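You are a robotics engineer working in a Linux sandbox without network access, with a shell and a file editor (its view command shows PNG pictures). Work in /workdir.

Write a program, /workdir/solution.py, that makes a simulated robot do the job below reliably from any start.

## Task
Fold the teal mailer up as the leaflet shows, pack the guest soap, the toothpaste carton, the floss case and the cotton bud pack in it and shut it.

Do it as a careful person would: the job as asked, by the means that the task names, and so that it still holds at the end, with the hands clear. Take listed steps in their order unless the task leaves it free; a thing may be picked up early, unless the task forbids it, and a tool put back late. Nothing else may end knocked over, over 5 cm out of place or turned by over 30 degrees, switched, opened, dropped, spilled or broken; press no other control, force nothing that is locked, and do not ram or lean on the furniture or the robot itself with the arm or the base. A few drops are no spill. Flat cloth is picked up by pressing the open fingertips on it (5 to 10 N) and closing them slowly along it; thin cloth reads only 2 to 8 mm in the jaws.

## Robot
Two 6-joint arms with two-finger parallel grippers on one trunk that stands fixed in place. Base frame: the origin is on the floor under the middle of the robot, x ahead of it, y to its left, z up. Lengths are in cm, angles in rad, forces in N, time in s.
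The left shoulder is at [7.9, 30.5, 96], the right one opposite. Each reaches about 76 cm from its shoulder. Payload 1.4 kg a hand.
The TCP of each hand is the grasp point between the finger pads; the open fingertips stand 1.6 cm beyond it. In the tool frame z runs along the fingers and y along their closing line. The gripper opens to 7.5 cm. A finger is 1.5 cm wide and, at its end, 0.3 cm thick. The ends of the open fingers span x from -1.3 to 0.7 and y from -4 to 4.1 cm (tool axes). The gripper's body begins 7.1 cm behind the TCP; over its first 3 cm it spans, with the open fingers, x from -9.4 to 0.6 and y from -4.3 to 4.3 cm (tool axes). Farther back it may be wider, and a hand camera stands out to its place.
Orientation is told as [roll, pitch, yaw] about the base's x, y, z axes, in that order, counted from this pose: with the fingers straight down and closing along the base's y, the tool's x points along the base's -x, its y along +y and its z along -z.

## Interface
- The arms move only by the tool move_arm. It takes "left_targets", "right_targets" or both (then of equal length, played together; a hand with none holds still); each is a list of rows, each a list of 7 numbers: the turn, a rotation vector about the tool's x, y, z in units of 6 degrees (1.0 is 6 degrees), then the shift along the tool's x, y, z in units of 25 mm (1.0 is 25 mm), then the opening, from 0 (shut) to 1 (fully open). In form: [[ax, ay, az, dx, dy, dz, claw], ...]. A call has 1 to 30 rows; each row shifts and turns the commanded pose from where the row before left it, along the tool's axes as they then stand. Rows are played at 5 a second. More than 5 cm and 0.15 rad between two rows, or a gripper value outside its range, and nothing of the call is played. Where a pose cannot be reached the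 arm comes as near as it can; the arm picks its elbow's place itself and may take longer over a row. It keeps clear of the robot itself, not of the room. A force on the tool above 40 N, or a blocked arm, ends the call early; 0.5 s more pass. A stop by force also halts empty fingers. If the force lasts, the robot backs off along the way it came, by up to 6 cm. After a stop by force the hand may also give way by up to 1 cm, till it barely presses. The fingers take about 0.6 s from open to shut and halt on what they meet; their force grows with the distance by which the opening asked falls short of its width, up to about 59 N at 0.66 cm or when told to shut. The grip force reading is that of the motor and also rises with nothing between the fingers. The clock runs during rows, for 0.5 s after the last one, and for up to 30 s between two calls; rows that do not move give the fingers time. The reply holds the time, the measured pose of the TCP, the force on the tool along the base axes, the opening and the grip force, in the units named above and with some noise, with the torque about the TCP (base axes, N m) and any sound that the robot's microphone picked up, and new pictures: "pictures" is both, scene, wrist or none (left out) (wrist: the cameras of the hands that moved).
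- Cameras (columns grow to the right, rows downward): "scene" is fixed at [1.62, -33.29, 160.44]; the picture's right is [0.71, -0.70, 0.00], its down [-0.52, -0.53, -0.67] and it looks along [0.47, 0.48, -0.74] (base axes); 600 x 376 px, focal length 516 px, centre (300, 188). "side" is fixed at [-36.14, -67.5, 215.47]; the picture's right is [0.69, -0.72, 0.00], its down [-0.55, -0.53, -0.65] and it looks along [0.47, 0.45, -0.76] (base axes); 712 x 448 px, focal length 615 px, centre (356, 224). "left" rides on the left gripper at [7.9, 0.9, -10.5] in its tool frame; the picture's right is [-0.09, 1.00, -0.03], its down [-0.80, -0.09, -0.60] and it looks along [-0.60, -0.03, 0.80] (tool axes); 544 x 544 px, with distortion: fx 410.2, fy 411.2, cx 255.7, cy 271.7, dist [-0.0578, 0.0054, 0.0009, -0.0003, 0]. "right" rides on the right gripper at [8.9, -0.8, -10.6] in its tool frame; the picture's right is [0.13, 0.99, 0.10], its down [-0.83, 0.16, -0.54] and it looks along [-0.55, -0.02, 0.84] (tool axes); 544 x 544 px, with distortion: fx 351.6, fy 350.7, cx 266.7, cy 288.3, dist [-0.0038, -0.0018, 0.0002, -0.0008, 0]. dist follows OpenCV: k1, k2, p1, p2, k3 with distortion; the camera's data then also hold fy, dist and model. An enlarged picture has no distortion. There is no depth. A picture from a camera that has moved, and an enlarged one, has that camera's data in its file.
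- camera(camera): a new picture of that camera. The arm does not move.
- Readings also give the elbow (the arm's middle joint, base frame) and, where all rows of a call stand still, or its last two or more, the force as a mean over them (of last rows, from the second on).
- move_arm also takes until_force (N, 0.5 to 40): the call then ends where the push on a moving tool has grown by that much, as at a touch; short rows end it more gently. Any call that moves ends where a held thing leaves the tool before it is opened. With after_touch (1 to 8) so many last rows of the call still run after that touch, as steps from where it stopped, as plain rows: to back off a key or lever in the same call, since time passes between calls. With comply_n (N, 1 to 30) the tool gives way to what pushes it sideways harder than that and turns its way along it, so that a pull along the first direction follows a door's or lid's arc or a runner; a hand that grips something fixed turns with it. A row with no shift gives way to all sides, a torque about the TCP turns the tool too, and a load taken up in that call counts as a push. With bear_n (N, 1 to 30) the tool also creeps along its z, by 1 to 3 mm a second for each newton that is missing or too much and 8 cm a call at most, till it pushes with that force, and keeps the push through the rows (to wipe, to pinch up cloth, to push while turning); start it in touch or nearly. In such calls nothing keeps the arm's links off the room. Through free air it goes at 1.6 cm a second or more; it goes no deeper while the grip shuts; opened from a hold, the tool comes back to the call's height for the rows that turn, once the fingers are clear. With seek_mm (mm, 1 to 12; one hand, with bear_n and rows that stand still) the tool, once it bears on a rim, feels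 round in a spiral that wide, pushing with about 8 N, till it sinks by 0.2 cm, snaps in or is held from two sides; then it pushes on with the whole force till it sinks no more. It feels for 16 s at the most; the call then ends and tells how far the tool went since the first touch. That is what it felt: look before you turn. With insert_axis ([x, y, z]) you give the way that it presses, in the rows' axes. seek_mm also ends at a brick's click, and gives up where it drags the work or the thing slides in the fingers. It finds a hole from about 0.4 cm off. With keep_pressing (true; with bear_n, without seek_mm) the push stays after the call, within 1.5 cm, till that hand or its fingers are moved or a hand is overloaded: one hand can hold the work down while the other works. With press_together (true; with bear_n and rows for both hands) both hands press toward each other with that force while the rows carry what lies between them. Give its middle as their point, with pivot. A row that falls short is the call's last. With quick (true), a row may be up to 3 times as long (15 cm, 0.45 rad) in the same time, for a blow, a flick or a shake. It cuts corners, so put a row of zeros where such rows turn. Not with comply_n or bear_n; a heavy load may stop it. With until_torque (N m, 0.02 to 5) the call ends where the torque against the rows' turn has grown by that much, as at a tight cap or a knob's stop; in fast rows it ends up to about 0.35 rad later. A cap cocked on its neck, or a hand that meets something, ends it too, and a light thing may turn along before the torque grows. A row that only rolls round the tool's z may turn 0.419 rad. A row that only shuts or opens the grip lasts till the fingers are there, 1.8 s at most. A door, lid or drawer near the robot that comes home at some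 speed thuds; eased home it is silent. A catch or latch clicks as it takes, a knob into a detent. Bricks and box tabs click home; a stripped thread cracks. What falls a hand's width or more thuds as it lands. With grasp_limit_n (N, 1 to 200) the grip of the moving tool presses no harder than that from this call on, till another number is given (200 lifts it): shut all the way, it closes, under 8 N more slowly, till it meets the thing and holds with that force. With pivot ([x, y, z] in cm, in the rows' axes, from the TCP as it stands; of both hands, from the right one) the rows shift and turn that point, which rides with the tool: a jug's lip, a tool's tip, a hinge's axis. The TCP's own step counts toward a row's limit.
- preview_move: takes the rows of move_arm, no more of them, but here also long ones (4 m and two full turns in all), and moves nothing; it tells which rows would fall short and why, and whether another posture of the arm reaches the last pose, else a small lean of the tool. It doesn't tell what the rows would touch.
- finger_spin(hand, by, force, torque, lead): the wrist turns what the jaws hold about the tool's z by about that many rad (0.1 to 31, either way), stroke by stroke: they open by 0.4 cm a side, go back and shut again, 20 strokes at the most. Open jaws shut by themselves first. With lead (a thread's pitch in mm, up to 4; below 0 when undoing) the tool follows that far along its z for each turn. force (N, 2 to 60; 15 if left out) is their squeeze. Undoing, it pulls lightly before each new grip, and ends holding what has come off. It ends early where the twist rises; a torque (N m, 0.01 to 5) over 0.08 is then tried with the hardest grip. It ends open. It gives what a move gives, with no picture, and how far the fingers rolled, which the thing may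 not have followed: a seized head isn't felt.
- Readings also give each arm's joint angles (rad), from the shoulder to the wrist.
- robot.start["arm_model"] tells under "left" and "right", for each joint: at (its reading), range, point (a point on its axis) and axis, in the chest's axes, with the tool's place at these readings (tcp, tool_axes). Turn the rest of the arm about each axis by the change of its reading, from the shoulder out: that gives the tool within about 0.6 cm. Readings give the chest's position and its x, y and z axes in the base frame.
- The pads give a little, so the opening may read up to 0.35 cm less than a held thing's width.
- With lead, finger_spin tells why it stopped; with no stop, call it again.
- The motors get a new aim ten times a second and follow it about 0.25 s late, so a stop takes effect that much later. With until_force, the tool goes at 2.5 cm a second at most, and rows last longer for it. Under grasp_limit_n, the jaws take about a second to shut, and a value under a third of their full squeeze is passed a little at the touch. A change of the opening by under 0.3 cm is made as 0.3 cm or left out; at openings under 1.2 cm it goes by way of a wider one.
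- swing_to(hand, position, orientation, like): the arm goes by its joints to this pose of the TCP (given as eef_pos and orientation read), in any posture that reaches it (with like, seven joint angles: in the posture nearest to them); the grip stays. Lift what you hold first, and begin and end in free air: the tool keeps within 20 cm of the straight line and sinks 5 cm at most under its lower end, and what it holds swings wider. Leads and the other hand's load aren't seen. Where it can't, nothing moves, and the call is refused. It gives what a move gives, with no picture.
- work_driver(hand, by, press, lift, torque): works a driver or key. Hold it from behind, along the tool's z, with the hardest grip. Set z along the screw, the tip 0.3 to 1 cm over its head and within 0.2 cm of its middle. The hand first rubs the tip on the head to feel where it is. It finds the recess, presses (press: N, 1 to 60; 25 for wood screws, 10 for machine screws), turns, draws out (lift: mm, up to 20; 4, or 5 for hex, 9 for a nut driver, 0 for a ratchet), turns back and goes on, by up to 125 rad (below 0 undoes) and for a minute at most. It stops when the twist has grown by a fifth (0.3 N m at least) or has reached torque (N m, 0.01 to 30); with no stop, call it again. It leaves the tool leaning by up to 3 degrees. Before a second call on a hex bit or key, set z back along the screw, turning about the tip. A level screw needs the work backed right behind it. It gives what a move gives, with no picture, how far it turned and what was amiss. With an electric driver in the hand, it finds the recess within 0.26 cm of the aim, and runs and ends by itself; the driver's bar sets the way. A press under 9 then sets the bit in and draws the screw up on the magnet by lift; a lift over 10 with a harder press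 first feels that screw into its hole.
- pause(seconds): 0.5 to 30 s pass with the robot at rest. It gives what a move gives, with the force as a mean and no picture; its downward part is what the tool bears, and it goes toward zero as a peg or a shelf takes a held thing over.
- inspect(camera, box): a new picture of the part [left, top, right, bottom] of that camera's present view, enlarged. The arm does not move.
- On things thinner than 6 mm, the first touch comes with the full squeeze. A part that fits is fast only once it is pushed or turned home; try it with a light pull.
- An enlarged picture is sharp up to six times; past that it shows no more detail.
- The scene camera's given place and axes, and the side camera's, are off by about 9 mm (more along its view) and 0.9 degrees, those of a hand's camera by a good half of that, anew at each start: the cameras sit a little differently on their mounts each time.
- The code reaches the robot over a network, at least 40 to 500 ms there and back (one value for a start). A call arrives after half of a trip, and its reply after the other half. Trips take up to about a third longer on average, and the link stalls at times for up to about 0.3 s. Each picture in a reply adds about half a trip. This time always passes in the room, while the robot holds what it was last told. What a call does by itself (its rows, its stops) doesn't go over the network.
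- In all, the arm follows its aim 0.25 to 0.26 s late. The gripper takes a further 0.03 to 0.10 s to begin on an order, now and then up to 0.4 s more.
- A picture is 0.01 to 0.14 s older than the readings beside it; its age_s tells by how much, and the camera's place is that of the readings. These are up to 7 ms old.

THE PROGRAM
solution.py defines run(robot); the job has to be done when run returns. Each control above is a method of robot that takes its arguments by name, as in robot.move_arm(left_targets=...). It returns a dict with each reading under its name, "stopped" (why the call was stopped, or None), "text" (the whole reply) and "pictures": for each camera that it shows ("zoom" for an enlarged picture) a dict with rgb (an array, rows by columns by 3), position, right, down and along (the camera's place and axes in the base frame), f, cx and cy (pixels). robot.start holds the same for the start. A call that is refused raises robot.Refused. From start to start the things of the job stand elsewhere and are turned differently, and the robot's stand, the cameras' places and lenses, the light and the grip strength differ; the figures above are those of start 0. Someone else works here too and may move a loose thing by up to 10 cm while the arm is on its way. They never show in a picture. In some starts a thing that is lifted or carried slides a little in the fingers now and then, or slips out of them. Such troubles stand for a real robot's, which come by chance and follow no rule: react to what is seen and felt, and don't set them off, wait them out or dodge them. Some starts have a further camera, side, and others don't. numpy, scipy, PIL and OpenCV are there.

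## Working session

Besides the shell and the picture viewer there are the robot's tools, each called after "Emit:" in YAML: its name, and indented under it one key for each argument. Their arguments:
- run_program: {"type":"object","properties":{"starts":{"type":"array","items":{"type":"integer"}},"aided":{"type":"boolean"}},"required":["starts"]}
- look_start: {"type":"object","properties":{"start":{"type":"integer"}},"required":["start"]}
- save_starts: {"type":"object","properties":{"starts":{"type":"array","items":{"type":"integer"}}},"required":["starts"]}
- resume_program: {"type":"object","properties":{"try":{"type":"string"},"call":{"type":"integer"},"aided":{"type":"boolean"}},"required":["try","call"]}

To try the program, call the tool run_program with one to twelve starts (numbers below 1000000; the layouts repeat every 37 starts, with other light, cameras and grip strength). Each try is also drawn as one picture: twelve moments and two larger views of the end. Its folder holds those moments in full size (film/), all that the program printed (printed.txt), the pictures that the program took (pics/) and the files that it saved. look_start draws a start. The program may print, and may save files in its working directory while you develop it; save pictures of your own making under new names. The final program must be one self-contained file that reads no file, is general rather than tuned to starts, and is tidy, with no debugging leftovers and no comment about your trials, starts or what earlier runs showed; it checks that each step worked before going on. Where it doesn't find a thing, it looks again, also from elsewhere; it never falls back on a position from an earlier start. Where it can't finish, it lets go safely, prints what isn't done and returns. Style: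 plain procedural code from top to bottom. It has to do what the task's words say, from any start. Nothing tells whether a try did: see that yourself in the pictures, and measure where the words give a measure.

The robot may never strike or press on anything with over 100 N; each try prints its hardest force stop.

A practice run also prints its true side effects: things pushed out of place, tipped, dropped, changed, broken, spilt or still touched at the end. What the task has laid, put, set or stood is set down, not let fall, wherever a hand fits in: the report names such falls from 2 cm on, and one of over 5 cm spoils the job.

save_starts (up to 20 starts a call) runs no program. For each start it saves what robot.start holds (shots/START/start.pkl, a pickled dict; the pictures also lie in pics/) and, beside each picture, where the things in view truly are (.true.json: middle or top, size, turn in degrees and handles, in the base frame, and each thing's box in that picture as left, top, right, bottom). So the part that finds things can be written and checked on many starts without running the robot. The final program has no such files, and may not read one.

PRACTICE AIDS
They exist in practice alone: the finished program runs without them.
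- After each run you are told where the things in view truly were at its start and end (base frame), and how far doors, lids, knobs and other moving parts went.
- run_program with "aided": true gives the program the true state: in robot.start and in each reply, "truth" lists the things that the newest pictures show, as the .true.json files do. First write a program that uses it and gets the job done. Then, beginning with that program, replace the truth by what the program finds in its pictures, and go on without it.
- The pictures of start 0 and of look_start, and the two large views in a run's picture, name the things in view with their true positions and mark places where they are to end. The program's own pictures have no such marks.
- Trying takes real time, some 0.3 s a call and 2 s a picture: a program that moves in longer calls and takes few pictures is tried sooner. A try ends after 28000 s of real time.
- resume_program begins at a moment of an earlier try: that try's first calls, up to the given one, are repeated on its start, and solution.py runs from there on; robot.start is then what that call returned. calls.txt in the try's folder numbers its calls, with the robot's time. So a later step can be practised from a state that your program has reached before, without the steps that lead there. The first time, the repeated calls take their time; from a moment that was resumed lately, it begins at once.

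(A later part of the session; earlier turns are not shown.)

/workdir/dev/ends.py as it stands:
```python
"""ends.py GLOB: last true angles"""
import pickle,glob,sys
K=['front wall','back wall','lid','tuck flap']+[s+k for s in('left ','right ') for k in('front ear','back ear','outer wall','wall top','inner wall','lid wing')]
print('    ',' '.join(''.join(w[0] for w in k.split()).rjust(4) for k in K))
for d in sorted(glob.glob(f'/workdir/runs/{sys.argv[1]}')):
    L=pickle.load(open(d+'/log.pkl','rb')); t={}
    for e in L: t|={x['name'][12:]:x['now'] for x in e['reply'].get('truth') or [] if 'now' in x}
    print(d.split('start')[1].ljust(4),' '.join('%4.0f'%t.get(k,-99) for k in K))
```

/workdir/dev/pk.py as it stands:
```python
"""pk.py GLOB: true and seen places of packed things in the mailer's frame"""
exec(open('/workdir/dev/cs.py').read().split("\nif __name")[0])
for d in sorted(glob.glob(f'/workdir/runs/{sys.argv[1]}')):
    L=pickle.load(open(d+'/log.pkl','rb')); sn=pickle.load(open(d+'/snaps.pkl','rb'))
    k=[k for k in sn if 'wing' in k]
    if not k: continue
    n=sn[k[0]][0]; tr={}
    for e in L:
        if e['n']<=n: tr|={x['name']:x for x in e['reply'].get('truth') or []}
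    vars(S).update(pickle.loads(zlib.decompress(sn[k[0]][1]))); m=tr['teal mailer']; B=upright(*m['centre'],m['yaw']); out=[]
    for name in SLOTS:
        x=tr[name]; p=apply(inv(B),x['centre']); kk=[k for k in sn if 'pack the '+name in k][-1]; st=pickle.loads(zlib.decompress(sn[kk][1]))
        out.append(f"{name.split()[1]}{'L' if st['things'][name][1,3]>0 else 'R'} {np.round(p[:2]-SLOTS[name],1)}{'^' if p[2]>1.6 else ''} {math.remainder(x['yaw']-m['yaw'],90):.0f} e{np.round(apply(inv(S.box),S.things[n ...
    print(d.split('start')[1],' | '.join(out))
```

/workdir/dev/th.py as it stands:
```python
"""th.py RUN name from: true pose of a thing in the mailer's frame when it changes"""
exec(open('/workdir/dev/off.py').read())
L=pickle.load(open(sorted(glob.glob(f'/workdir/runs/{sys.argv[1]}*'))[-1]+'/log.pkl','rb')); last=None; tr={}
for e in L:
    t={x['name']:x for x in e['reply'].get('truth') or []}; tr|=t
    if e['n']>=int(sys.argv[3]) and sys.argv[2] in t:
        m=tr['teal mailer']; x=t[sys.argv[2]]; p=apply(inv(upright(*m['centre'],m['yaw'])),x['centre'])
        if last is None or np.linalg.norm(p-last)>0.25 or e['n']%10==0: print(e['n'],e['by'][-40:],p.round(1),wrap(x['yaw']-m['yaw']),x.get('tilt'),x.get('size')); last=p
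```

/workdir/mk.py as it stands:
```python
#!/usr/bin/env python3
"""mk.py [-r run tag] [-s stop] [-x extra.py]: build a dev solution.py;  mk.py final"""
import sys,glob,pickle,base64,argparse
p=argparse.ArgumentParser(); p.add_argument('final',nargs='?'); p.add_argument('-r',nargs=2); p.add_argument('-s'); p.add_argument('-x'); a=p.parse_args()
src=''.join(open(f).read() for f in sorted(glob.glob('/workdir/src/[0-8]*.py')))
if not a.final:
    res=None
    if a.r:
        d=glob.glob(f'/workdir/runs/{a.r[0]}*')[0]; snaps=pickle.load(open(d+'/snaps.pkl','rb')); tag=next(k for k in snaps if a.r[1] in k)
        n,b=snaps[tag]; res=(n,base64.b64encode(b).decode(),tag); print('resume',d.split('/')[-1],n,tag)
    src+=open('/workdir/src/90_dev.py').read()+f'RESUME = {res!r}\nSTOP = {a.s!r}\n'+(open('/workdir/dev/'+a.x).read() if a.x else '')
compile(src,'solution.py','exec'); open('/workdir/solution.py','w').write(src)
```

Emit:
run_program:
  starts: [117,118,119,120,121,122,123,124,125,126,127,128]
  aided: true

```text
start 117: the program ran to its end; ended at 1434 s after 702 calls; force stops 0; side effects: none; picture: runs/103_start117/film.png
truly, at the start (base frame, cm): teal mailer middle [44.5, 4.7, 73.3], turned -155.0 degrees; guest soap middle [64.9, -36.7, 74.2], turned 57.0 degrees; teal mailer inside top [44.7, 4.3, 73.5], turned -155.0 degrees; toothpaste carton middle [60.5, 33.5, 74.2], turned -46.0 degrees; floss case middle [32.0, 24.9, 74.0], turned -123.0 degrees; cotton bud pack middle [34.7, -20.1, 74.1], turned 63.0 degrees; teal mailer right lid wing middle [41.6, -16.3, 73.3], turned to 0.0 degrees (shut 90.0, open 0.0); teal mailer front wall middle [40.8, 12.8, 73.3], turned to 0.0 degrees (shut 90.0, open 0.0); teal mailer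 right back ear middle [36.8, -8.6, 73.3], turned to 0.0 degrees (shut 90.0, open 0.0); teal mailer right front ear middle [29.4, 7.4, 73.3], turned to -0.0 degrees (shut 90.0, open 0.0); teal mailer right wall top middle [29.3, -2.4, 73.3], turned to -0.0 degrees (shut 90.0, open 0.0); teal mailer right outer wall middle [32.4, -0.9, 73.3], turned to -0.0 degrees (shut 90.0, open 0.0); teal mailer right inner wall middle [26.3, -3.8, 73.3], turned to -0.0 degrees (shut 90.0, open 0.0); teal mailer lid middle [52.0, -11.4, 73.3], turned to -0.0 degrees (shut 90.0, open 0.0); teal mailer left front ear middle [52.3, 18.0, 73.3], turned to -0.0 degrees (shut 90.0, open 0.0); teal mailer back wall middle [48.3, -3.4, 73.3], turned to -0.0 degrees (shut 90.0, open 0.0)
truly, at the end (base frame, cm): teal mailer middle [41.7, 0.0, 73.3], turned -89.0 degrees; guest soap middle [44.3, 4.3, 74.5], turned -88.0 degrees; teal mailer inside top [42.1, 0.0, 73.5], turned -89.0 degrees; toothpaste carton middle [39.6, 2.8, 74.5], turned -87.0 degrees; floss case middle [39.3, -5.6, 74.3], turned -178.0 degrees; cotton bud pack middle [45.1, -3.7, 74.4], turned 90.0 degrees
truly, parts that move: teal mailer right lid wing turns from 90 (shut) to 0 (open) degrees: 0 at the start, 0 to 172 on the way, 93.5 at the end; teal mailer front wall turns from 90 (shut) to 0 (open) degrees: 0 at the start, 0 to 144.4 on the way, 89.3 at the end; teal mailer right back ear turns from 90 (shut) to 0 (open) degrees: 0 at the start, -57 to 172 on the way, 89.5 at the end; teal mailer right front ear turns from 90 (shut) to 0 (open) degrees: -0 at the start, -22.5 to 172 on the way, 89.5 at the end; teal mailer right wall top turns from 90 (shut) to 0 (open) degrees: -0 at the start, -0 to 99.1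 on the way, 88.5 at the end; teal mailer right outer wall turns from 90 (shut) to 0 (open) degrees: -0 at the start, -0 to 90.5 on the way, 89.5 at the end; teal mailer right inner wall turns from 90 (shut) to 0 (open) degrees: -0 at the start, -0 to 110.6 on the way, 90.9 at the end; teal mailer lid turns from 90 (shut) to 0 (open) degrees: -0 at the start, -49.3 to 91.1 on the way, 90.5 at the end
The mailer is folded, packed and shut.
calls 702 pics 181 real 1430 retries []

start 118: the program ran to its end; ended at 1676 s after 712 calls; force stops 0; side effects: none; picture: runs/103_start118/film.png
truly, at the start (base frame, cm): teal mailer middle [53.6, 22.6, 74.5], turned 102.0 degrees; guest soap middle [31.4, 46.7, 75.3], turned 175.0 degrees; teal mailer inside top [53.2, 22.5, 74.6], turned 102.0 degrees; toothpaste carton middle [42.5, 53.1, 75.3], turned 51.0 degrees; floss case middle [45.2, -21.1, 75.2], turned 87.0 degrees; cotton bud pack middle [58.1, -30.1, 75.2], turned 29.0 degrees; teal mailer right lid wing middle [33.8, 30.3, 74.5], turned to 0.0 degrees (shut 90.0, open 0.0); teal mailer tuck flap middle [28.0, 17.4, 74.5], turned to -0.0 degrees (shut 90.0, open 0.0); teal mailer lid middle [36.2, 19.1, 74.5], turned to -0.0 degrees (shut 90.0, open 0.0); teal mailer right back ear middle [42.5, 33.2, 74.5], turned to 0.0 degrees (shut 90.0, open 0.0); teal mailer back wall middle [44.8, 20.8, 74.5], turned to -0.0 degrees (shut 90.0, open 0.0); teal mailer left lid wing middle [38.4, 7.8, 74.5], turned to 0.0 degrees (shut 90.0, open 0.0); teal mailer right outer wall middle [50.9, 35.7, 74.5], turned to -0.0 degrees (shut 90.0, open 0.0); teal mailer right wall top middle [50.3, 39.0, 74.5], turned to 0.0 degrees (shut 90.0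, open 0.0); teal mailer left back ear middle [47.5, 8.5, 74.5], turned to 0.0 degrees (shut 90.0, open 0.0); teal mailer right inner wall middle [49.6, 42.3, 74.5], turned to 0.0 degrees (shut 90.0, open 0.0)
truly, at the end (base frame, cm): teal mailer middle [41.3, -0.4, 74.5], turned -90.0 degrees; guest soap middle [44.5, 3.9, 75.6], turned 90.0 degrees; teal mailer inside top [41.7, -0.4, 74.6], turned -90.0 degrees; toothpaste carton middle [39.5, 2.4, 75.6], turned -88.0 degrees; floss case middle [39.1, -5.5, 75.5], turned -180.0 degrees; cotton bud pack middle [44.7, -4.2, 75.5], turned 90.0 degrees
truly, parts that move: teal mailer right lid wing turns from 90 (shut) to 0 (open) degrees: 0 at the start, 0 to 172 on the way, 94.5 at the end; teal mailer tuck flap turns from 90 (shut) to 0 (open) degrees: -0 at the start, -0 to 131.2 on the way, 88.3 at the end; teal mailer lid turns from 90 (shut) to 0 (open) degrees: -0 at the start, -45.4 to 91.3 on the way, 91.3 at the end; teal mailer right back ear turns from 90 (shut) to 0 (open) degrees: 0 at the start, -45.1 to 172 on the way, 89.5 at the end; teal mailer back wall turns from 90 (shut) to 0 (open) degrees: -0 at the start, -0 to 151 on the way, 91 at the end; teal mailer left lid wing turns from 90 (shut) to 0 (open) degrees: 0 at the start, 0 to 172 on the way, 95.2 at the end; teal mailer right outer wall turns from 90 (shut) to 0 (open) degrees: -0 at the start, -0 to 90.5 on the way, 89.5 at the end; teal mailer right wall top turns from 90 (shut) to 0 (open) degrees: 0 at the start, 0 to 98.9 on the way, 89 at the end
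The mailer is folded, packed and shut.
calls 712 pics 185 real 1643 retries []

start 119: the program ran to its end; ended at 1494 s after 708 calls; force stops 0; side effects: none; picture: runs/103_start119/film.png
truly, at the start (base frame, cm): teal mailer middle [49.4, 14.0, 74.4], turned 142.0 degrees; guest soap middle [40.9, -20.2, 75.3], turned -59.0 degrees; teal mailer inside top [49.2, 13.7, 74.6], turned 142.0 degrees; toothpaste carton middle [36.3, 43.4, 75.3], turned -149.0 degrees; floss case middle [45.3, 42.0, 75.1], turned -38.0 degrees; cotton bud pack middle [48.6, -14.8, 75.2], turned -143.0 degrees; teal mailer tuck flap middle [33.2, -6.5, 74.4], turned to -0.0 degrees (shut 90.0, open 0.0); teal mailer right lid wing middle [29.4, 7.1, 74.4], turned to 0.0 degrees (shut 90.0, open 0.0); teal mailer right inner wall middle [33.7, 26.5, 74.4], turned to 0.0 degrees (shut 90.0, open 0.0); teal mailer right wall top middle [36.3, 24.4, 74.4], turned to 0.0 degrees (shut 90.0, open 0.0); teal mailer lid middle [38.4, 0.1, 74.4], turned to -0.0 degrees (shut 90.0, open 0.0); teal mailer right outer wall middle [38.9, 22.3, 74.4], turned to -0.0 degrees (shut 90.0, open 0.0); teal mailer right back ear middle [34.1, 14.9, 74.4], turned to 0.0 degrees (shut 90.0, open 0.0); teal mailer right front ear middle [45.0, 28.7, 74.4], turned to -0.0 degrees (shut 90.0, open 0.0); teal mailer back wall middle [43.9, 7.0, 74.4], turned to -0.0 degrees (shut 90.0, open 0.0); teal mailer left lid wing middle [47.3, -7.1, 74.4], turned to 0.0 degrees (shut 90.0, open 0.0)
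truly, at the end (base frame, cm): teal mailer middle [42.7, -0.3, 74.4], turned -90.0 degrees; guest soap middle [45.4, 4.1, 75.6], turned 90.0 degrees; teal mailer inside top [43.1, -0.3, 74.6], turned -90.0 degrees; toothpaste carton middle [40.6, 2.6, 75.6], turned 90.0 degrees; floss case middle [40.2, -6.4, 75.4], turned -178.0 degrees; cotton bud pack middle [45.9, -3.6, 75.5], turned -91.0 degrees
truly, parts that move: teal mailer tuck flap turns from 90 (shut) to 0 (open) degrees: -0 at the start, -0 to 131.9 on the way, 88.3 at the end; teal mailer right lid wing turns from 90 (shut) to 0 (open) degrees: 0 at the start, -1.4 to 172 on the way, 94.7 at the end; teal mailer right inner wall turns from 90 (shut) to 0 (open) degrees: 0 at the start, 0 to 105.5 on the way, 86.3 at the end; teal mailer right wall top turns from 90 (shut) to 0 (open) degrees: 0 at the start, 0 to 98.7 on the way, 93 at the end; teal mailer lid turns from 90 (shut) to 0 (open) degrees: -0 at the start, -41.9 to 91.3 on the way, 91.3 at the end; teal mailer right outer wall turns from 90 (shut) to 0 (open) degrees: -0 at the start, -0 to 90.5 on the way, 89.6 at the end; teal mailer right back ear turns from 90 (shut) to 0 (open) degrees: 0 at the start, -33.4 to 172 on the way, 89.5 at the end; teal mailer right front ear turns from 90 (shut) to 0 (open) degrees: -0 at the start, -20.9 to 171.9 on the way, 89.5 at the end
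The mailer is folded, packed and shut.
calls 708 pics 186 real 1491 retries []

start 120: the program ran to its end; ended at 1786 s after 745 calls; force stops 0; side effects: none; picture: runs/103_start120/film.png
truly, at the start (base frame, cm): teal mailer middle [53.1, 9.4, 73.9], turned 48.0 degrees; guest soap middle [69.4, -10.3, 74.7], turned -122.0 degrees; teal mailer inside top [52.8, 9.7, 74.0], turned 48.0 degrees; toothpaste carton middle [67.1, 38.7, 74.7], turned 122.0 degrees; floss case middle [52.6, 40.7, 74.6], turned -77.0 degrees; cotton bud pack middle [39.8, -18.3, 74.6], turned -139.0 degrees; teal mailer left inner wall middle [39.8, -5.6, 73.9], turned to 0.0 degrees (shut 90.0, open 0.0); teal mailer left wall top middle [42.0, -3.1, 73.9], turned to 0.0 degrees (shut 90.0, open 0.0); teal mailer left outer wall middle [44.2, -0.6, 73.9], turned to -0.0 degrees (shut 90.0, open 0.0); teal mailer left back ear middle [38.1, 5.8, 73.9], turned to 0.0 degrees (shut 90.0, open 0.0); teal mailer left front ear middle [51.3, -5.9, 73.9], turned to -0.0 degrees (shut 90.0, open 0.0); teal mailer left lid wing middle [32.2, 12.7, 73.9], turned to 0.0 degrees (shut 90.0, open 0.0); teal mailer back wall middle [46.4, 15.4, 73.9], turned to -0.0 degrees (shut 90.0, open 0.0); teal mailer lid middle [39.8, 21.2, 73.9], turned to -0.0 degrees (shut 90.0, open 0.0); teal mailer front wall middle [59.8, 3.5, 73.9], turned to 0.0 degrees (shut 90.0, open 0.0); teal mailer tuck flap middle [33.5, 26.8, 73.9], turned to -0.0 degrees (shut 90.0, open 0.0)
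truly, at the end (base frame, cm): teal mailer middle [40.1, -0.3, 73.9], turned -89.0 degrees; guest soap middle [42.7, 3.8, 75.0], turned -89.0 degrees; teal mailer inside top [40.5, -0.3, 74.0], turned -89.0 degrees; toothpaste carton middle [37.8, 2.5, 75.0], turned 92.0 degrees; floss case middle [37.8, -6.1, 74.9], turned -179.0 degrees; cotton bud pack middle [43.1, -3.9, 74.9], turned -90.0 degrees
truly, parts that move: teal mailer left inner wall turns from 90 (shut) to 0 (open) degrees: 0 at the start, 0 to 110.8 on the way, 85.7 at the end; teal mailer left wall top turns from 90 (shut) to 0 (open) degrees: 0 at the start, -0.2 to 95 on the way, 93.6 at the end; teal mailer left outer wall turns from 90 (shut) to 0 (open) degrees: -0 at the start, -0.8 to 90.6 on the way, 89.6 at the end; teal mailer left back ear turns from 90 (shut) to 0 (open) degrees: 0 at the start, -26.4 to 172 on the way, 89.7 at the end; teal mailer left front ear turns from 90 (shut) to 0 (open) degrees: -0 at the start, -27.9 to 171.9 on the way, 89.7 at the end; teal mailer left lid wing turns from 90 (shut) to 0 (open) degrees: 0 at the start, 0 to 172 on the way, 95.2 at the end; teal mailer back wall turns from 90 (shut) to 0 (open) degrees: -0 at the start, -0 to 145.8 on the way, 91.2 at the end; teal mailer lid turns from 90 (shut) to 0 (open) degrees: -0 at the start, -36.4 to 91.3 on the way, 91.3 at the end
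The mailer is folded, packed and shut.
calls 745 pics 197 real 1679 retries ['set the toothpaste carton aside']

start 121: the program ran to its end; ended at 1538 s after 750 calls; force stops 0; side effects: none; picture: runs/103_start121/film.png
truly, at the start (base frame, cm): teal mailer middle [46.2, 5.7, 75.0], turned -115.0 degrees; guest soap middle [65.4, 37.4, 75.8], turned 102.0 degrees; teal mailer inside top [46.6, 5.6, 75.1], turned -115.0 degrees; toothpaste carton middle [57.7, -21.8, 75.8], turned 95.0 degrees; floss case middle [70.6, -29.9, 75.7], turned 63.0 degrees; cotton bud pack middle [48.1, 37.0, 75.7], turned -121.0 degrees; teal mailer right inner wall middle [37.6, -12.4, 75.0], turned to 0.0 degrees (shut 90.0, open 0.0); teal mailer left front ear middle [43.6, 20.9, 75.0], turned to -0.0 degrees (shut 90.0, open 0.0); teal mailer right wall top middle [39.1, -9.4, 75.0], turned to 0.0 degrees (shut 90.0, open 0.0); teal mailer left inner wall middle [54.8, 23.9, 75.0], turned to 0.0 degrees (shut 90.0, open 0.0); teal mailer right outer wall middle [40.5, -6.4, 75.0], turned to -0.0 degrees (shut 90.0, open 0.0)
truly, at the end (base frame, cm): teal mailer middle [41.1, -0.3, 75.0], turned -90.0 degrees; guest soap middle [43.8, 3.9, 76.1], turned 91.0 degrees; teal mailer inside top [41.5, -0.3, 75.1], turned -90.0 degrees; toothpaste carton middle [39.1, 2.8, 76.1], turned -91.0 degrees; floss case middle [38.6, -5.2, 76.0], turned -175.0 degrees; cotton bud pack middle [44.2, -4.0, 76.0], turned 91.0 degrees
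truly, parts that move: teal mailer right inner wall turns from 90 (shut) to 0 (open) degrees: 0 at the start, 0 to 110.7 on the way, 90.1 at the end; teal mailer left front ear turns from 90 (shut) to 0 (open) degrees: -0 at the start, -50.4 to 172 on the way, 89.6 at the end; teal mailer right wall top turns from 90 (shut) to 0 (open) degrees: 0 at the start, 0 to 98.8 on the way, 89.3 at the end; teal mailer left inner wall turns from 90 (shut) to 0 (open) degrees: 0 at the start, 0 to 110.9 on the way, 90 at the end; teal mailer right outer wall turns from 90 (shut) to 0 (open) degrees: -0 at the start, -0 to 90.6 on the way, 89.6 at the end; teal mailer front wall turns from 90 (shut) to 0 (open) degrees: 0 at the start, 0 to 152.4 on the way, 89.3 at the end; teal mailer right front ear turns from 90 (shut) to 0 (open) degrees: -0 at the start, -50.4 to 172 on the way, 89.7 at the end; teal mailer left outer wall turns from 90 (shut) to 0 (open) degrees: -0 at the start, -0 to 90.5 on the way, 89.5 at the end
The mailer is folded, packed and shut.
calls 750 pics 191 real 1528 retries ['set the guest soap aside', 'set the floss case aside', 'fold the right front ear']

start 122: the program ran to its end; ended at 1666 s after 720 calls; force stops 0; side effects: none; picture: runs/103_start122/film.png
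truly, at the start (base frame, cm): teal mailer middle [40.8, 15.2, 74.6], turned -96.0 degrees; guest soap middle [52.3, -12.4, 75.4], turned 160.0 degrees; teal mailer inside top [41.2, 15.1, 74.7], turned -96.0 degrees; toothpaste carton middle [52.0, 52.0, 75.4], turned 142.0 degrees; floss case middle [30.3, -14.5, 75.3], turned 41.0 degrees; cotton bud pack middle [31.4, 42.5, 75.3], turned -15.0 degrees; teal mailer right front ear middle [30.6, 3.6, 74.6], turned to -0.0 degrees (shut 90.0, open 0.0); teal mailer left front ear middle [33.4, 28.7, 74.6], turned to -0.0 degrees (shut 90.0, open 0.0); teal mailer front wall middle [31.9, 16.2, 74.6], turned to 0.0 degrees (shut 90.0, open 0.0); teal mailer right wall top middle [38.9, -1.5, 74.6], turned to 0.0 degrees (shut 90.0, open 0.0); teal mailer right outer wall middle [39.3, 1.9, 74.6], turned to -0.0 degrees (shut 90.0, open 0.0); teal mailer left outer wall middle [42.3, 28.5, 74.6], turned to -0.0 degrees (shut 90.0, open 0.0); teal mailer right inner wall middle [38.5, -4.8, 74.6], turned to 0.0 degrees (shut 90.0, open 0.0); teal mailer left wall top middle [42.7, 31.9, 74.6], turned to -0.0 degrees (shut 90.0, open 0.0); teal mailer left inner wall middle [43.0, 35.2, 74.6], turned to -0.0 degrees (shut 90.0, open 0.0); teal mailer left back ear middle [50.9, 26.7, 74.6], turned to 0.0 degrees (shut 90.0, open 0.0)
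truly, at the end (base frame, cm): teal mailer middle [40.1, -0.3, 74.6], turned -90.0 degrees; guest soap middle [42.8, 3.8, 75.7], turned -90.0 degrees; teal mailer inside top [40.5, -0.3, 74.7], turned -90.0 degrees; toothpaste carton middle [37.9, 2.5, 75.7], turned 92.0 degrees; floss case middle [37.9, -5.4, 75.6], turned 93.0 degrees; cotton bud pack middle [43.1, -4.2, 75.6], turned -91.0 degrees
truly, parts that move: teal mailer right front ear turns from 90 (shut) to 0 (open) degrees: -0 at the start, -27.4 to 172 on the way, 89.5 at the end; teal mailer left front ear turns from 90 (shut) to 0 (open) degrees: -0 at the start, -27.4 to 172 on the way, 89.9 at the end; teal mailer front wall turns from 90 (shut) to 0 (open) degrees: 0 at the start, 0 to 146.1 on the way, 89.4 at the end; teal mailer right wall top turns from 90 (shut) to 0 (open) degrees: 0 at the start, 0 to 99 on the way, 88.2 at the end; teal mailer right outer wall turns from 90 (shut) to 0 (open) degrees: -0 at the start, -0 to 90.5 on the way, 89.5 at the end; teal mailer left outer wall turns from 90 (shut) to 0 (open) degrees: -0 at the start, -0 to 90.6 on the way, 89.6 at the end; teal mailer right inner wall turns from 90 (shut) to 0 (open) degrees: 0 at the start, 0 to 110.3 on the way, 91.2 at the end; teal mailer left wall top turns from 90 (shut) to 0 (open) degrees: -0 at the start, -0.1 to 96.8 on the way, 89.7 at the end
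The mailer is folded, packed and shut.
calls 720 pics 193 real 1611 retries []

start 123: the program ran to its end; ended at 1437 s after 730 calls; force stops 0; side effects: none; picture: runs/103_start123/film.png
truly, at the start (base frame, cm): teal mailer middle [43.4, -0.2, 73.6], turned -156.0 degrees; guest soap middle [31.8, -34.0, 74.5], turned 145.0 degrees; teal mailer inside top [43.6, -0.6, 73.8], turned -156.0 degrees; toothpaste carton middle [44.9, 27.2, 74.5], turned 177.0 degrees; floss case middle [40.2, -30.4, 74.3], turned -172.0 degrees; cotton bud pack middle [28.5, 38.1, 74.4], turned 172.0 degrees; teal mailer right back ear middle [35.4, -13.3, 73.6], turned to 0.0 degrees (shut 90.0, open 0.0); teal mailer right lid wing middle [40.1, -21.1, 73.6], turned to 0.0 degrees (shut 90.0, open 0.0); teal mailer front wall middle [39.8, 8.0, 73.6], turned to 0.0 degrees (shut 90.0, open 0.0); teal mailer right outer wall middle [31.1, -5.6, 73.6], turned to -0.0 degrees (shut 90.0, open 0.0); teal mailer right wall top middle [28.0, -6.9, 73.6], turned to 0.0 degrees (shut 90.0, open 0.0); teal mailer right inner wall middle [25.0, -8.3, 73.6], turned to 0.0 degrees (shut 90.0, open 0.0); teal mailer back wall middle [47.0, -8.4, 73.6], turned to -0.0 degrees (shut 90.0, open 0.0); teal mailer lid middle [50.5, -16.4, 73.6], turned to -0.0 degrees (shut 90.0, open 0.0); teal mailer right front ear middle [28.3, 2.8, 73.6], turned to -0.0 degrees (shut 90.0, open 0.0); teal mailer left front ear middle [51.4, 13.0, 73.6], turned to -0.0 degrees (shut 90.0, open 0.0)
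truly, at the end (base frame, cm): teal mailer middle [40.4, -0.2, 73.6], turned -90.0 degrees; guest soap middle [42.8, 4.0, 74.8], turned -89.0 degrees; teal mailer inside top [40.8, -0.2, 73.8], turned -90.0 degrees; toothpaste carton middle [38.2, 2.7, 74.8], turned 90.0 degrees; floss case middle [38.3, -5.4, 74.6], turned -86.0 degrees; cotton bud pack middle [43.5, -3.7, 74.7], turned 89.0 degrees
truly, parts that move: teal mailer right back ear turns from 90 (shut) to 0 (open) degrees: 0 at the start, -25.4 to 170.3 on the way, 89.5 at the end; teal mailer right lid wing turns from 90 (shut) to 0 (open) degrees: 0 at the start, 0 to 172 on the way, 93.8 at the end; teal mailer front wall turns from 90 (shut) to 0 (open) degrees: 0 at the start, 0 to 148 on the way, 89.4 at the end; teal mailer right outer wall turns from 90 (shut) to 0 (open) degrees: -0 at the start, -0 to 90.5 on the way, 89.5 at the end; teal mailer right wall top turns from 90 (shut) to 0 (open) degrees: 0 at the start, -0.4 to 99.1 on the way, 90.1 at the end; teal mailer right inner wall turns from 90 (shut) to 0 (open) degrees: 0 at the start, 0 to 108.7 on the way, 89.3 at the end; teal mailer back wall turns from 90 (shut) to 0 (open) degrees: -0 at the start, -0 to 145.4 on the way, 91.3 at the end; teal mailer lid turns from 90 (shut) to 0 (open) degrees: -0 at the start, -36.8 to 91.4 on the way, 91.4 at the end
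The mailer is folded, packed and shut.
calls 730 pics 190 real 1483 retries []

start 124: the program ran to its end; ended at 1654 s after 724 calls; force stops 0; side effects: none; picture: runs/103_start124/film.png
truly, at the start (base frame, cm): teal mailer middle [38.6, -5.8, 73.5], turned -102.0 degrees; guest soap middle [58.6, 24.4, 74.3], turned 3.0 degrees; teal mailer inside top [39.0, -5.9, 73.6], turned -102.0 degrees; toothpaste carton middle [52.8, -42.7, 74.3], turned 146.0 degrees; floss case middle [55.1, -30.3, 74.2], turned 95.0 degrees; cotton bud pack middle [34.8, 28.8, 74.2], turned 159.0 degrees; teal mailer left front ear middle [32.6, 8.4, 73.5], turned to -0.0 degrees (shut 90.0, open 0.0); teal mailer front wall middle [29.9, -4.0, 73.5], turned to 0.0 degrees (shut 90.0, open 0.0); teal mailer right front ear middle [27.4, -16.3, 73.5], turned to -0.0 degrees (shut 90.0, open 0.0); teal mailer right outer wall middle [35.8, -18.9, 73.5], turned to -0.0 degrees (shut 90.0, open 0.0); teal mailer right wall top middle [35.1, -22.2, 73.5], turned to 0.0 degrees (shut 90.0, open 0.0); teal mailer left outer wall middle [41.4, 7.3, 73.5], turned to -0.0 degrees (shut 90.0, open 0.0); teal mailer right inner wall middle [34.4, -25.5, 73.5], turned to 0.0 degrees (shut 90.0, open 0.0); teal mailer left wall top middle [42.1, 10.6, 73.5], turned to 0.0 degrees (shut 90.0, open 0.0); teal mailer left inner wall middle [42.7, 13.9, 73.5], turned to 0.0 degrees (shut 90.0, open 0.0); teal mailer right back ear middle [44.6, -20.0, 73.5], turned to 0.0 degrees (shut 90.0, open 0.0)
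truly, at the end (base frame, cm): teal mailer middle [41.3, -0.3, 73.5], turned -90.0 degrees; teal mailer inside top [41.7, -0.3, 73.6], turned -90.0 degrees; toothpaste carton middle [39.1, 2.6, 74.6], turned -92.0 degrees; floss case middle [38.7, -5.1, 74.5], turned -178.0 degrees; cotton bud pack middle [44.4, -4.3, 74.5], turned 90.0 degrees
truly, parts that move: teal mailer left front ear turns from 90 (shut) to 0 (open) degrees: -0 at the start, -24.8 to 171.9 on the way, 89.7 at the end; teal mailer front wall turns from 90 (shut) to 0 (open) degrees: 0 at the start, 0 to 145.2 on the way, 89.4 at the end; teal mailer right front ear turns from 90 (shut) to 0 (open) degrees: -0 at the start, -24.8 to 172 on the way, 89.5 at the end; teal mailer right outer wall turns from 90 (shut) to 0 (open) degrees: -0 at the start, -0 to 90.5 on the way, 89.6 at the end; teal mailer right wall top turns from 90 (shut) to 0 (open) degrees: 0 at the start, 0 to 98.8 on the way, 91.6 at the end; teal mailer left outer wall turns from 90 (shut) to 0 (open) degrees: -0 at the start, -0 to 90.4 on the way, 89.6 at the end; teal mailer right inner wall turns from 90 (shut) to 0 (open) degrees: 0 at the start, 0 to 108.4 on the way, 87.7 at the end; teal mailer left wall top turns from 90 (shut) to 0 (open) degrees: 0 at the start, -0.1 to 98.8 on the way, 90.6 at the end
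The mailer is folded, packed and shut.
calls 724 pics 191 real 1598 retries []

start 125: the program ran to its end; ended at 1444 s after 726 calls; force stops 0; side effects: none; picture: runs/103_start125/film.png
truly, at the start (base frame, cm): teal mailer middle [45.2, -3.1, 74.3], turned -47.0 degrees; guest soap middle [48.7, -27.3, 75.2], turned -113.0 degrees; teal mailer inside top [45.5, -2.8, 74.5], turned -47.0 degrees; toothpaste carton middle [44.5, 27.5, 75.2], turned 108.0 degrees; floss case middle [33.1, -27.2, 75.0], turned 40.0 degrees; cotton bud pack middle [38.7, 23.2, 75.1], turned -78.0 degrees; teal mailer right front ear middle [47.3, -18.4, 74.3], turned to -0.0 degrees (shut 90.0, open 0.0); teal mailer left lid wing middle [50.6, 17.4, 74.3], turned to 0.0 degrees (shut 90.0, open 0.0)
truly, at the end (base frame, cm): teal mailer middle [41.1, 0.5, 74.3], turned -89.0 degrees; guest soap middle [43.7, 4.5, 75.5], turned -89.0 degrees; teal mailer inside top [41.5, 0.5, 74.5], turned -89.0 degrees; toothpaste carton middle [38.8, 3.0, 75.5], turned 92.0 degrees; floss case middle [38.6, -4.7, 75.3], turned 98.0 degrees; cotton bud pack middle [44.1, -3.5, 75.4], turned -87.0 degrees
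truly, parts that move: teal mailer right front ear turns from 90 (shut) to 0 (open) degrees: -0 at the start, -20.3 to 171.9 on the way, 89.5 at the end; teal mailer left lid wing turns from 90 (shut) to 0 (open) degrees: 0 at the start, -6.6 to 172 on the way, 94.3 at the end; teal mailer left inner wall turns from 90 (shut) to 0 (open) degrees: 0 at the start, 0 to 110.5 on the way, 86.1 at the end; teal mailer left wall top turns from 90 (shut) to 0 (open) degrees: 0 at the start, 0 to 97.2 on the way, 93.2 at the end; teal mailer left outer wall turns from 90 (shut) to 0 (open) degrees: -0 at the start, -0 to 90.8 on the way, 89.6 at the end; teal mailer left back ear turns from 90 (shut) to 0 (open) degrees: 0 at the start, -32.3 to 172 on the way, 89.5 at the end; teal mailer left front ear turns from 90 (shut) to 0 (open) degrees: -0 at the start, -20.3 to 172 on the way, 89.7 at the end; teal mailer back wall turns from 90 (shut) to 0 (open) degrees: -0 at the start, -0 to 147.9 on the way, 91.1 at the end
The mailer is folded, packed and shut.
calls 726 pics 193 real 1469 retries []

start 126: the program ran to its end; ended at 1521 s after 721 calls; force stops 0; side effects: none; picture: runs/103_start126/film.png
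truly, at the start (base frame, cm): teal mailer middle [43.2, 2.8, 73.5], turned -106.0 degrees; guest soap middle [46.4, -27.1, 74.3], turned 170.0 degrees; teal mailer inside top [43.6, 2.7, 73.6], turned -106.0 degrees; toothpaste carton middle [44.7, 46.1, 74.3], turned 146.0 degrees; floss case middle [58.5, -31.3, 74.2], turned 87.0 degrees; cotton bud pack middle [33.3, 28.2, 74.2], turned -55.0 degrees; teal mailer right front ear middle [31.3, -6.9, 73.5], turned to -0.0 degrees (shut 90.0, open 0.0); teal mailer right outer wall middle [39.5, -10.0, 73.5], turned to -0.0 degrees (shut 90.0, open 0.0); teal mailer right wall top middle [38.6, -13.3, 73.5], turned to 0.0 degrees (shut 90.0, open 0.0); teal mailer right inner wall middle [37.7, -16.5, 73.5], turned to 0.0 degrees (shut 90.0, open 0.0); teal mailer front wall middle [34.6, 5.3, 73.5], turned to 0.0 degrees (shut 90.0, open 0.0); teal mailer right back ear middle [48.2, -11.7, 73.5], turned to 0.0 degrees (shut 90.0, open 0.0); teal mailer left front ear middle [38.1, 17.4, 73.5], turned to -0.0 degrees (shut 90.0, open 0.0); teal mailer back wall middle [51.8, 0.4, 73.5], turned to -0.0 degrees (shut 90.0, open 0.0); teal mailer left outer wall middle [46.8, 15.7, 73.5], turned to -0.0 degrees (shut 90.0, open 0.0); teal mailer left wall top middle [47.8, 19.0, 73.5], turned to 0.0 degrees (shut 90.0, open 0.0)
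truly, at the end (base frame, cm): teal mailer middle [40.9, -0.3, 73.5], turned -90.0 degrees; guest soap middle [43.7, 4.1, 74.6], turned -89.0 degrees; teal mailer inside top [41.3, -0.3, 73.6], turned -90.0 degrees; toothpaste carton middle [38.8, 2.5, 74.6], turned 91.0 degrees; floss case middle [38.4, -5.5, 74.5], turned -175.0 degrees; cotton bud pack middle [43.9, -3.9, 74.5], turned -88.0 degrees
truly, parts that move: teal mailer right front ear turns from 90 (shut) to 0 (open) degrees: -0 at the start, -13.8 to 171.9 on the way, 89.5 at the end; teal mailer right outer wall turns from 90 (shut) to 0 (open) degrees: -0 at the start, -0 to 90.5 on the way, 89.5 at the end; teal mailer right wall top turns from 90 (shut) to 0 (open) degrees: 0 at the start, 0 to 99.1 on the way, 89.3 at the end; teal mailer right inner wall turns from 90 (shut) to 0 (open) degrees: 0 at the start, 0 to 108.3 on the way, 90 at the end; teal mailer front wall turns from 90 (shut) to 0 (open) degrees: 0 at the start, 0 to 141.4 on the way, 89.4 at the end; teal mailer right back ear turns from 90 (shut) to 0 (open) degrees: 0 at the start, -38.8 to 171.9 on the way, 89.5 at the end; teal mailer left front ear turns from 90 (shut) to 0 (open) degrees: -0 at the start, -13.8 to 172 on the way, 89.6 at the end; teal mailer back wall turns from 90 (shut) to 0 (open) degrees: -0 at the start, -0 to 149.4 on the way, 91.3 at the end
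The mailer is folded, packed and shut.
calls 721 pics 191 real 1520 retries []

start 127: the program ran to its end; ended at 1504 s after 735 calls; force stops 0; side effects: none; picture: runs/103_start127/film.png
truly, at the start (base frame, cm): teal mailer middle [40.8, 7.9, 73.8], turned -107.0 degrees; guest soap middle [71.6, -8.0, 74.7], turned -172.0 degrees; teal mailer inside top [41.2, 7.8, 74.0], turned -107.0 degrees; toothpaste carton middle [55.9, 34.5, 74.7], turned 126.0 degrees; floss case middle [45.6, 50.3, 74.5], turned -66.0 degrees; cotton bud pack middle [36.1, -19.7, 74.6], turned -71.0 degrees; teal mailer left front ear middle [36.0, 22.5, 73.8], turned to -0.0 degrees (shut 90.0, open 0.0); teal mailer right front ear middle [28.8, -1.7, 73.8], turned to -0.0 degrees (shut 90.0, open 0.0); teal mailer left inner wall middle [46.6, 27.2, 73.8], turned to 0.0 degrees (shut 90.0, open 0.0); teal mailer left wall top middle [45.6, 24.0, 73.8], turned to 0.0 degrees (shut 90.0, open 0.0); teal mailer left outer wall middle [44.6, 20.7, 73.8], turned to -0.0 degrees (shut 90.0, open 0.0); teal mailer right wall top middle [36.0, -8.2, 73.8], turned to 0.0 degrees (shut 90.0, open 0.0); teal mailer right outer wall middle [37.0, -5.0, 73.8], turned to -0.0 degrees (shut 90.0, open 0.0); teal mailer right inner wall middle [35.1, -11.4, 73.8], turned to 0.0 degrees (shut 90.0, open 0.0); teal mailer front wall middle [32.3, 10.4, 73.8], turned to 0.0 degrees (shut 90.0, open 0.0); teal mailer right back ear middle [45.7, -6.7, 73.8], turned to 0.0 degrees (shut 90.0, open 0.0)
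truly, at the end (base frame, cm): teal mailer middle [42.0, 0.2, 73.8], turned -90.0 degrees; guest soap middle [44.9, 4.7, 75.0], turned -91.0 degrees; teal mailer inside top [42.4, 0.2, 74.0], turned -90.0 degrees; toothpaste carton middle [40.1, 3.0, 75.0], turned 89.0 degrees; floss case middle [39.4, -5.7, 74.8], turned -178.0 degrees; cotton bud pack middle [45.2, -3.6, 74.9], turned 89.0 degrees
truly, parts that move: teal mailer left front ear turns from 90 (shut) to 0 (open) degrees: -0 at the start, -16.4 to 170.3 on the way, 89.5 at the end; teal mailer right front ear turns from 90 (shut) to 0 (open) degrees: -0 at the start, -16.4 to 171.5 on the way, 89.5 at the end; teal mailer left inner wall turns from 90 (shut) to 0 (open) degrees: 0 at the start, 0 to 111.1 on the way, 90.2 at the end; teal mailer left wall top turns from 90 (shut) to 0 (open) degrees: 0 at the start, -0.4 to 90.2 on the way, 89.1 at the end; teal mailer left outer wall turns from 90 (shut) to 0 (open) degrees: -0 at the start, -0 to 91.6 on the way, 89.5 at the end; teal mailer right wall top turns from 90 (shut) to 0 (open) degrees: 0 at the start, 0 to 98.9 on the way, 89.6 at the end; teal mailer right outer wall turns from 90 (shut) to 0 (open) degrees: -0 at the start, -0 to 90.5 on the way, 89.5 at the end; teal mailer right inner wall turns from 90 (shut) to 0 (open) degrees: 0 at the start, 0 to 110.5 on the way, 89.7 at the end
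The mailer is folded, packed and shut.
calls 735 pics 191 real 1524 retries ['set the guest soap aside']

start 128: the program ran to its end; ended at 1525 s after 762 calls; force stops 0; side effects: none; picture: runs/103_start128/film.png
truly, at the start (base frame, cm): teal mailer middle [40.9, 0.4, 75.1], turned -95.0 degrees; guest soap middle [57.0, -22.8, 75.9], turned 168.0 degrees; teal mailer inside top [41.3, 0.3, 75.2], turned -95.0 degrees; toothpaste carton middle [49.2, -33.0, 75.9], turned 66.0 degrees; floss case middle [53.7, 22.1, 75.8], turned 169.0 degrees; cotton bud pack middle [42.5, 32.0, 75.8], turned -46.0 degrees; teal mailer right front ear middle [31.0, -11.4, 75.1], turned to -0.0 degrees (shut 90.0, open 0.0); teal mailer left front ear middle [33.2, 13.7, 75.1], turned to -0.0 degrees (shut 90.0, open 0.0); teal mailer right outer wall middle [39.7, -13.0, 75.1], turned to -0.0 degrees (shut 90.0, open 0.0); teal mailer right wall top middle [39.4, -16.3, 75.1], turned to 0.0 degrees (shut 90.0, open 0.0); teal mailer right inner wall middle [39.1, -19.7, 75.1], turned to 0.0 degrees (shut 90.0, open 0.0); teal mailer left outer wall middle [42.1, 13.7, 75.1], turned to -0.0 degrees (shut 90.0, open 0.0); teal mailer left wall top middle [42.4, 17.1, 75.1], turned to 0.0 degrees (shut 90.0, open 0.0); teal mailer front wall middle [32.0, 1.2, 75.1], turned to 0.0 degrees (shut 90.0, open 0.0); teal mailer left inner wall middle [42.7, 20.4, 75.1], turned to 0.0 degrees (shut 90.0, open 0.0); teal mailer right back ear middle [48.6, -13.0, 75.1], turned to 0.0 degrees (shut 90.0, open 0.0)
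truly, at the end (base frame, cm): teal mailer middle [41.3, 0.7, 75.1], turned -88.0 degrees; guest soap middle [43.7, 5.0, 76.2], turned -88.0 degrees; teal mailer inside top [41.7, 0.7, 75.2], turned -88.0 degrees; toothpaste carton middle [39.0, 3.4, 76.2], turned 89.0 degrees; floss case middle [39.3, -5.1, 76.1], turned 94.0 degrees; cotton bud pack middle [44.5, -3.2, 76.1], turned -89.0 degrees
truly, parts that move: teal mailer right front ear turns from 90 (shut) to 0 (open) degrees: -0 at the start, -27.4 to 172 on the way, 89.5 at the end; teal mailer left front ear turns from 90 (shut) to 0 (open) degrees: -0 at the start, -27.4 to 168.3 on the way, 89.5 at the end; teal mailer right outer wall turns from 90 (shut) to 0 (open) degrees: -0 at the start, -0 to 90.5 on the way, 89.6 at the end; teal mailer right wall top turns from 90 (shut) to 0 (open) degrees: 0 at the start, -0.5 to 98.9 on the way, 92.3 at the end; teal mailer right inner wall turns from 90 (shut) to 0 (open) degrees: 0 at the start, 0 to 106.9 on the way, 87.1 at the end; teal mailer left outer wall turns from 90 (shut) to 0 (open) degrees: -0 at the start, -0 to 90.4 on the way, 89.5 at the end; teal mailer left wall top turns from 90 (shut) to 0 (open) degrees: 0 at the start, -0.3 to 99.3 on the way, 89 at the end; teal mailer front wall turns from 90 (shut) to 0 (open) degrees: 0 at the start, 0 to 146.1 on the way, 89.4 at the end
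The mailer is folded, packed and shut.
calls 762 pics 202 real 1513 retries ['set the guest soap aside']
```

```bash
cd /workdir && python3 dev/ends.py '103*' | cut -c1-120; python3 dev/th.py 103_start124 'guest soap' 0 | tail -1 | cut -c1-200; grep -h "FAILED\|!!" runs/103*/log.txt | cut -c1-200 | head; python3 dev/pk.py '103*' | cut -c1-220 | tail -14; ./mk.py final && wc solution.py && python3 -m pyflakes solution.py; grep -n "open(\|print(\|truth\|DEV" solution.py
```

```text
       fw   bw    l   tf  lfe  lbe  low  lwt  liw  llw  rfe  rbe  row  rwt  riw  rlw
117    89   91   90   89   90   90   90   90   90   94   90   90   90   88   91   94
118    89   91   91   88   90   90   90   95   85   95   90   90   90   89   90   94
119    89   91   91   88   90   90   90   93   86   95   90   90   90   93   86   95
120    89   91   91   88   90   90   90   94   86   95   90   90   90   88   91   96
121    89   91   91   88   90   90   90   89   90   94   90   90   90   89   90   95
122    89   91   91   88   90   90   90   90   90   95   90   90   90   88   91   95
123    89   91   91   88   90   90   90   88   91   94   90   90   90   90   89   94
124    89   91   91   88   90   90   90   91   89   95   90   90   90   92   88   95
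125    89   91   91   88   90   90   90   93   86   94   90   90   90   90   89   94
126    89   91   91   88   90   90   90   89   90   94   90   90   90   89   90   94
127    89   91   91   88   90   90   90   89   90   94   90   90   90   90   90   95
128    89   91   91   88   90   90   90   89   90   93   90   90   90   92   87   95
720 stand_back>let_go>go [-4.3  2.6  1.1] 2.0 0 [6.6, 4.4, 2.0]
  !! 102 stopped in row 5 (right hand): the held thing left the tool; the commanded pose is now the measured one []
  FAILED 102 Failed('a move was cut short: stopped in row 5 (right hand): the held thing left the tool; the commanded pose is now the measured one') ['set_aside:1710', 'lay_down:1632', 'carry_to:1615'
117 soapR [-0.1 -0. ] 1 e[-0.1  0.1] | cartonL [0.  0.3] 2 e[0.1 0.1] | caseL [ 0.3 -0.1] 1 e[-0.1  0.6] | budR [-0.1  0.1] -1 e[-0.3  0.4]
118 soapL [-0.   0.4] 0 e[-0.1 -0.2] | cartonL [-0.   0.5] 1 e[ 0.1 -0.1] | caseR [-0.  0.] -0 e[-0.3  0.7] | budR [0.1 0.1] 0 e[-0.3  0.1]
119 soapR [-0.3 -0.1] 0 e[0.1 0.1] | cartonL [-0.1  0.3] 0 e[ 0.1 -0. ] | caseL [ 0.9 -0.2] 2 e[-0.2  0.8] | budR [-0.5  0. ] -1 e[-0.1  0.1]
120 soapR [ 0.1 -0.2] 0 e[0.2 0.1] | cartonL [-0.1  0.1] 0 e[0.3 0.2] | caseL [ 0.5 -0.2] -0 e[0.  0.8] | budR [-0.1 -0.3] -1 e[0.  0.5]
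121 soapL [-0.1 -0.2] 1 e[0.  0.2] | cartonR [-0.3  0.3] -1 e[-0.1  0.3] | caseR [-0.3 -0.2] 6 e[-0.   0.8] | budL [-0.2 -0.1] 2 e[0.1 0.3]
122 soapR [ 0.1 -0.2] 0 e[-0.1  0.3] | cartonL [0.1 0. ] 2 e[0.2 0. ] | caseR [-0.   0.1] 3 e[-0.1  0.4] | budL [ 0.2 -0.3] -1 e[0.1 0.4]
123 soapR [ 0.1 -0.4] 1 e[-0.   0.1] | cartonL [-0.1  0.1] 1 e[0. 0.] | caseR [0.1 0.1] 4 e[-0.2  0.6] | budL [-0.2 -0.1] 0 e[0.1 0.4]
124 soapL [-0.  -0.2] 2 e[ 0.2 -0.1] | cartonR [-0.2  0.2] -2 e[-0.1  0.3] | caseR [-0.5 -0.1] 3 e[-0.1  1. ] | budL [ 0.1 -0.1] 0 e[0.1 0.4]
125 soapR [ 0.3 -0.1] 0 e[ 0.1 -0. ] | cartonL [0.2 0.1] 0 e[0.1 0.2] | caseR [ 0.  -0.4] 7 e[-0.5  1.3] | budL [ 0.2 -0.3] 2 e[0.2 0.5]
126 soapR [-0.3 -0. ] 1 e[ 0.  -0.2] | cartonL [-0.   0.2] 1 e[0.2 0.2] | caseR [-0.  -0.3] 5 e[-0.3  1.1] | budL [-0.1 -0.3] 2 e[0.1 0.4]
127 soapR [-0.2  0.1] -1 e[-0.1  0.3] | cartonL [0.  0.4] 0 e[-0.   0.2] | caseL [ 0.7 -0.2] 3 e[-0.2  0.9] | budR [ 0.1 -0. ] -1 e[-0.2  0.4]
128 soapR [-0.  -0.2] 1 e[-0.   0.3] | cartonR [-0.1  0.2] -2 e[-0.3  0.3] | caseL [0.5 0.2] 2 e[-0.2  0.4] | budL [0.1 0. ] 0 e[-0.   0.4]
  2370  14978 112118 solution.py
2367:        print("The mailer is folded, packed and shut.")
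2369:        print(f"Not finished: {trouble}. The steps after that are not done either.")
python3.13: No module named pyflakes
```

```bash
cd /workdir && python3 - <<'E'
import ast,re,builtins,collections
src=open('solution.py').read(); t=ast.parse(src)
defs=set()
for n in t.body:
    if isinstance(n,(ast.FunctionDef,ast.ClassDef)): defs.add(n.name)
    elif isinstance(n,ast.Assign):
        for x in ast.walk(n):
            if isinstance(x,ast.Name) and isinstance(x.ctx,ast.Store): defs.add(x.id)
    elif isinstance(n,(ast.Import,ast.ImportFrom)):
        for a in n.names: defs.add(a.asname or a.name)
loads=collections.Counter(x.id for x in ast.walk(t) if isinstance(x,ast.Name) and isinstance(x.ctx,ast.Load))
print('unused globals',[d for d in defs if not loads[d]])
for f in t.body:
    if isinstance(f,ast.FunctionDef):
        st={x.id for x in ast.walk(f) if isinstance(x,ast.Name) and isinstance(x.ctx,ast.Store)}|{x.arg for x in ast.walk(f) if isinstance(x,ast.arg)}|{x.name for x in ast.walk(f) if isinstance(x,(ast.FunctionDef,ast.ExceptHandler)) and x is not f and x.name}
        ld={x.id for x in ast.walk(f) if isinstance(x,ast.Name) and isinstance(x.ctx,ast.Load)}
        if st-ld-{'_'}: print(f.name,'unused',st-ld-{'_'})
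        if ld-st-defs-set(dir(builtins)): print(f.name,'undefined',ld-st-defs-set(dir(builtins)))
print(max(len(l) for l in src.splitlines()), sum(len(l)>150 for l in src.splitlines()))
E
md5sum solution.py
```

```text
unused globals ['run']
165 6
751756fe1c57801fe39bc688b91f0bbd  solution.py
```

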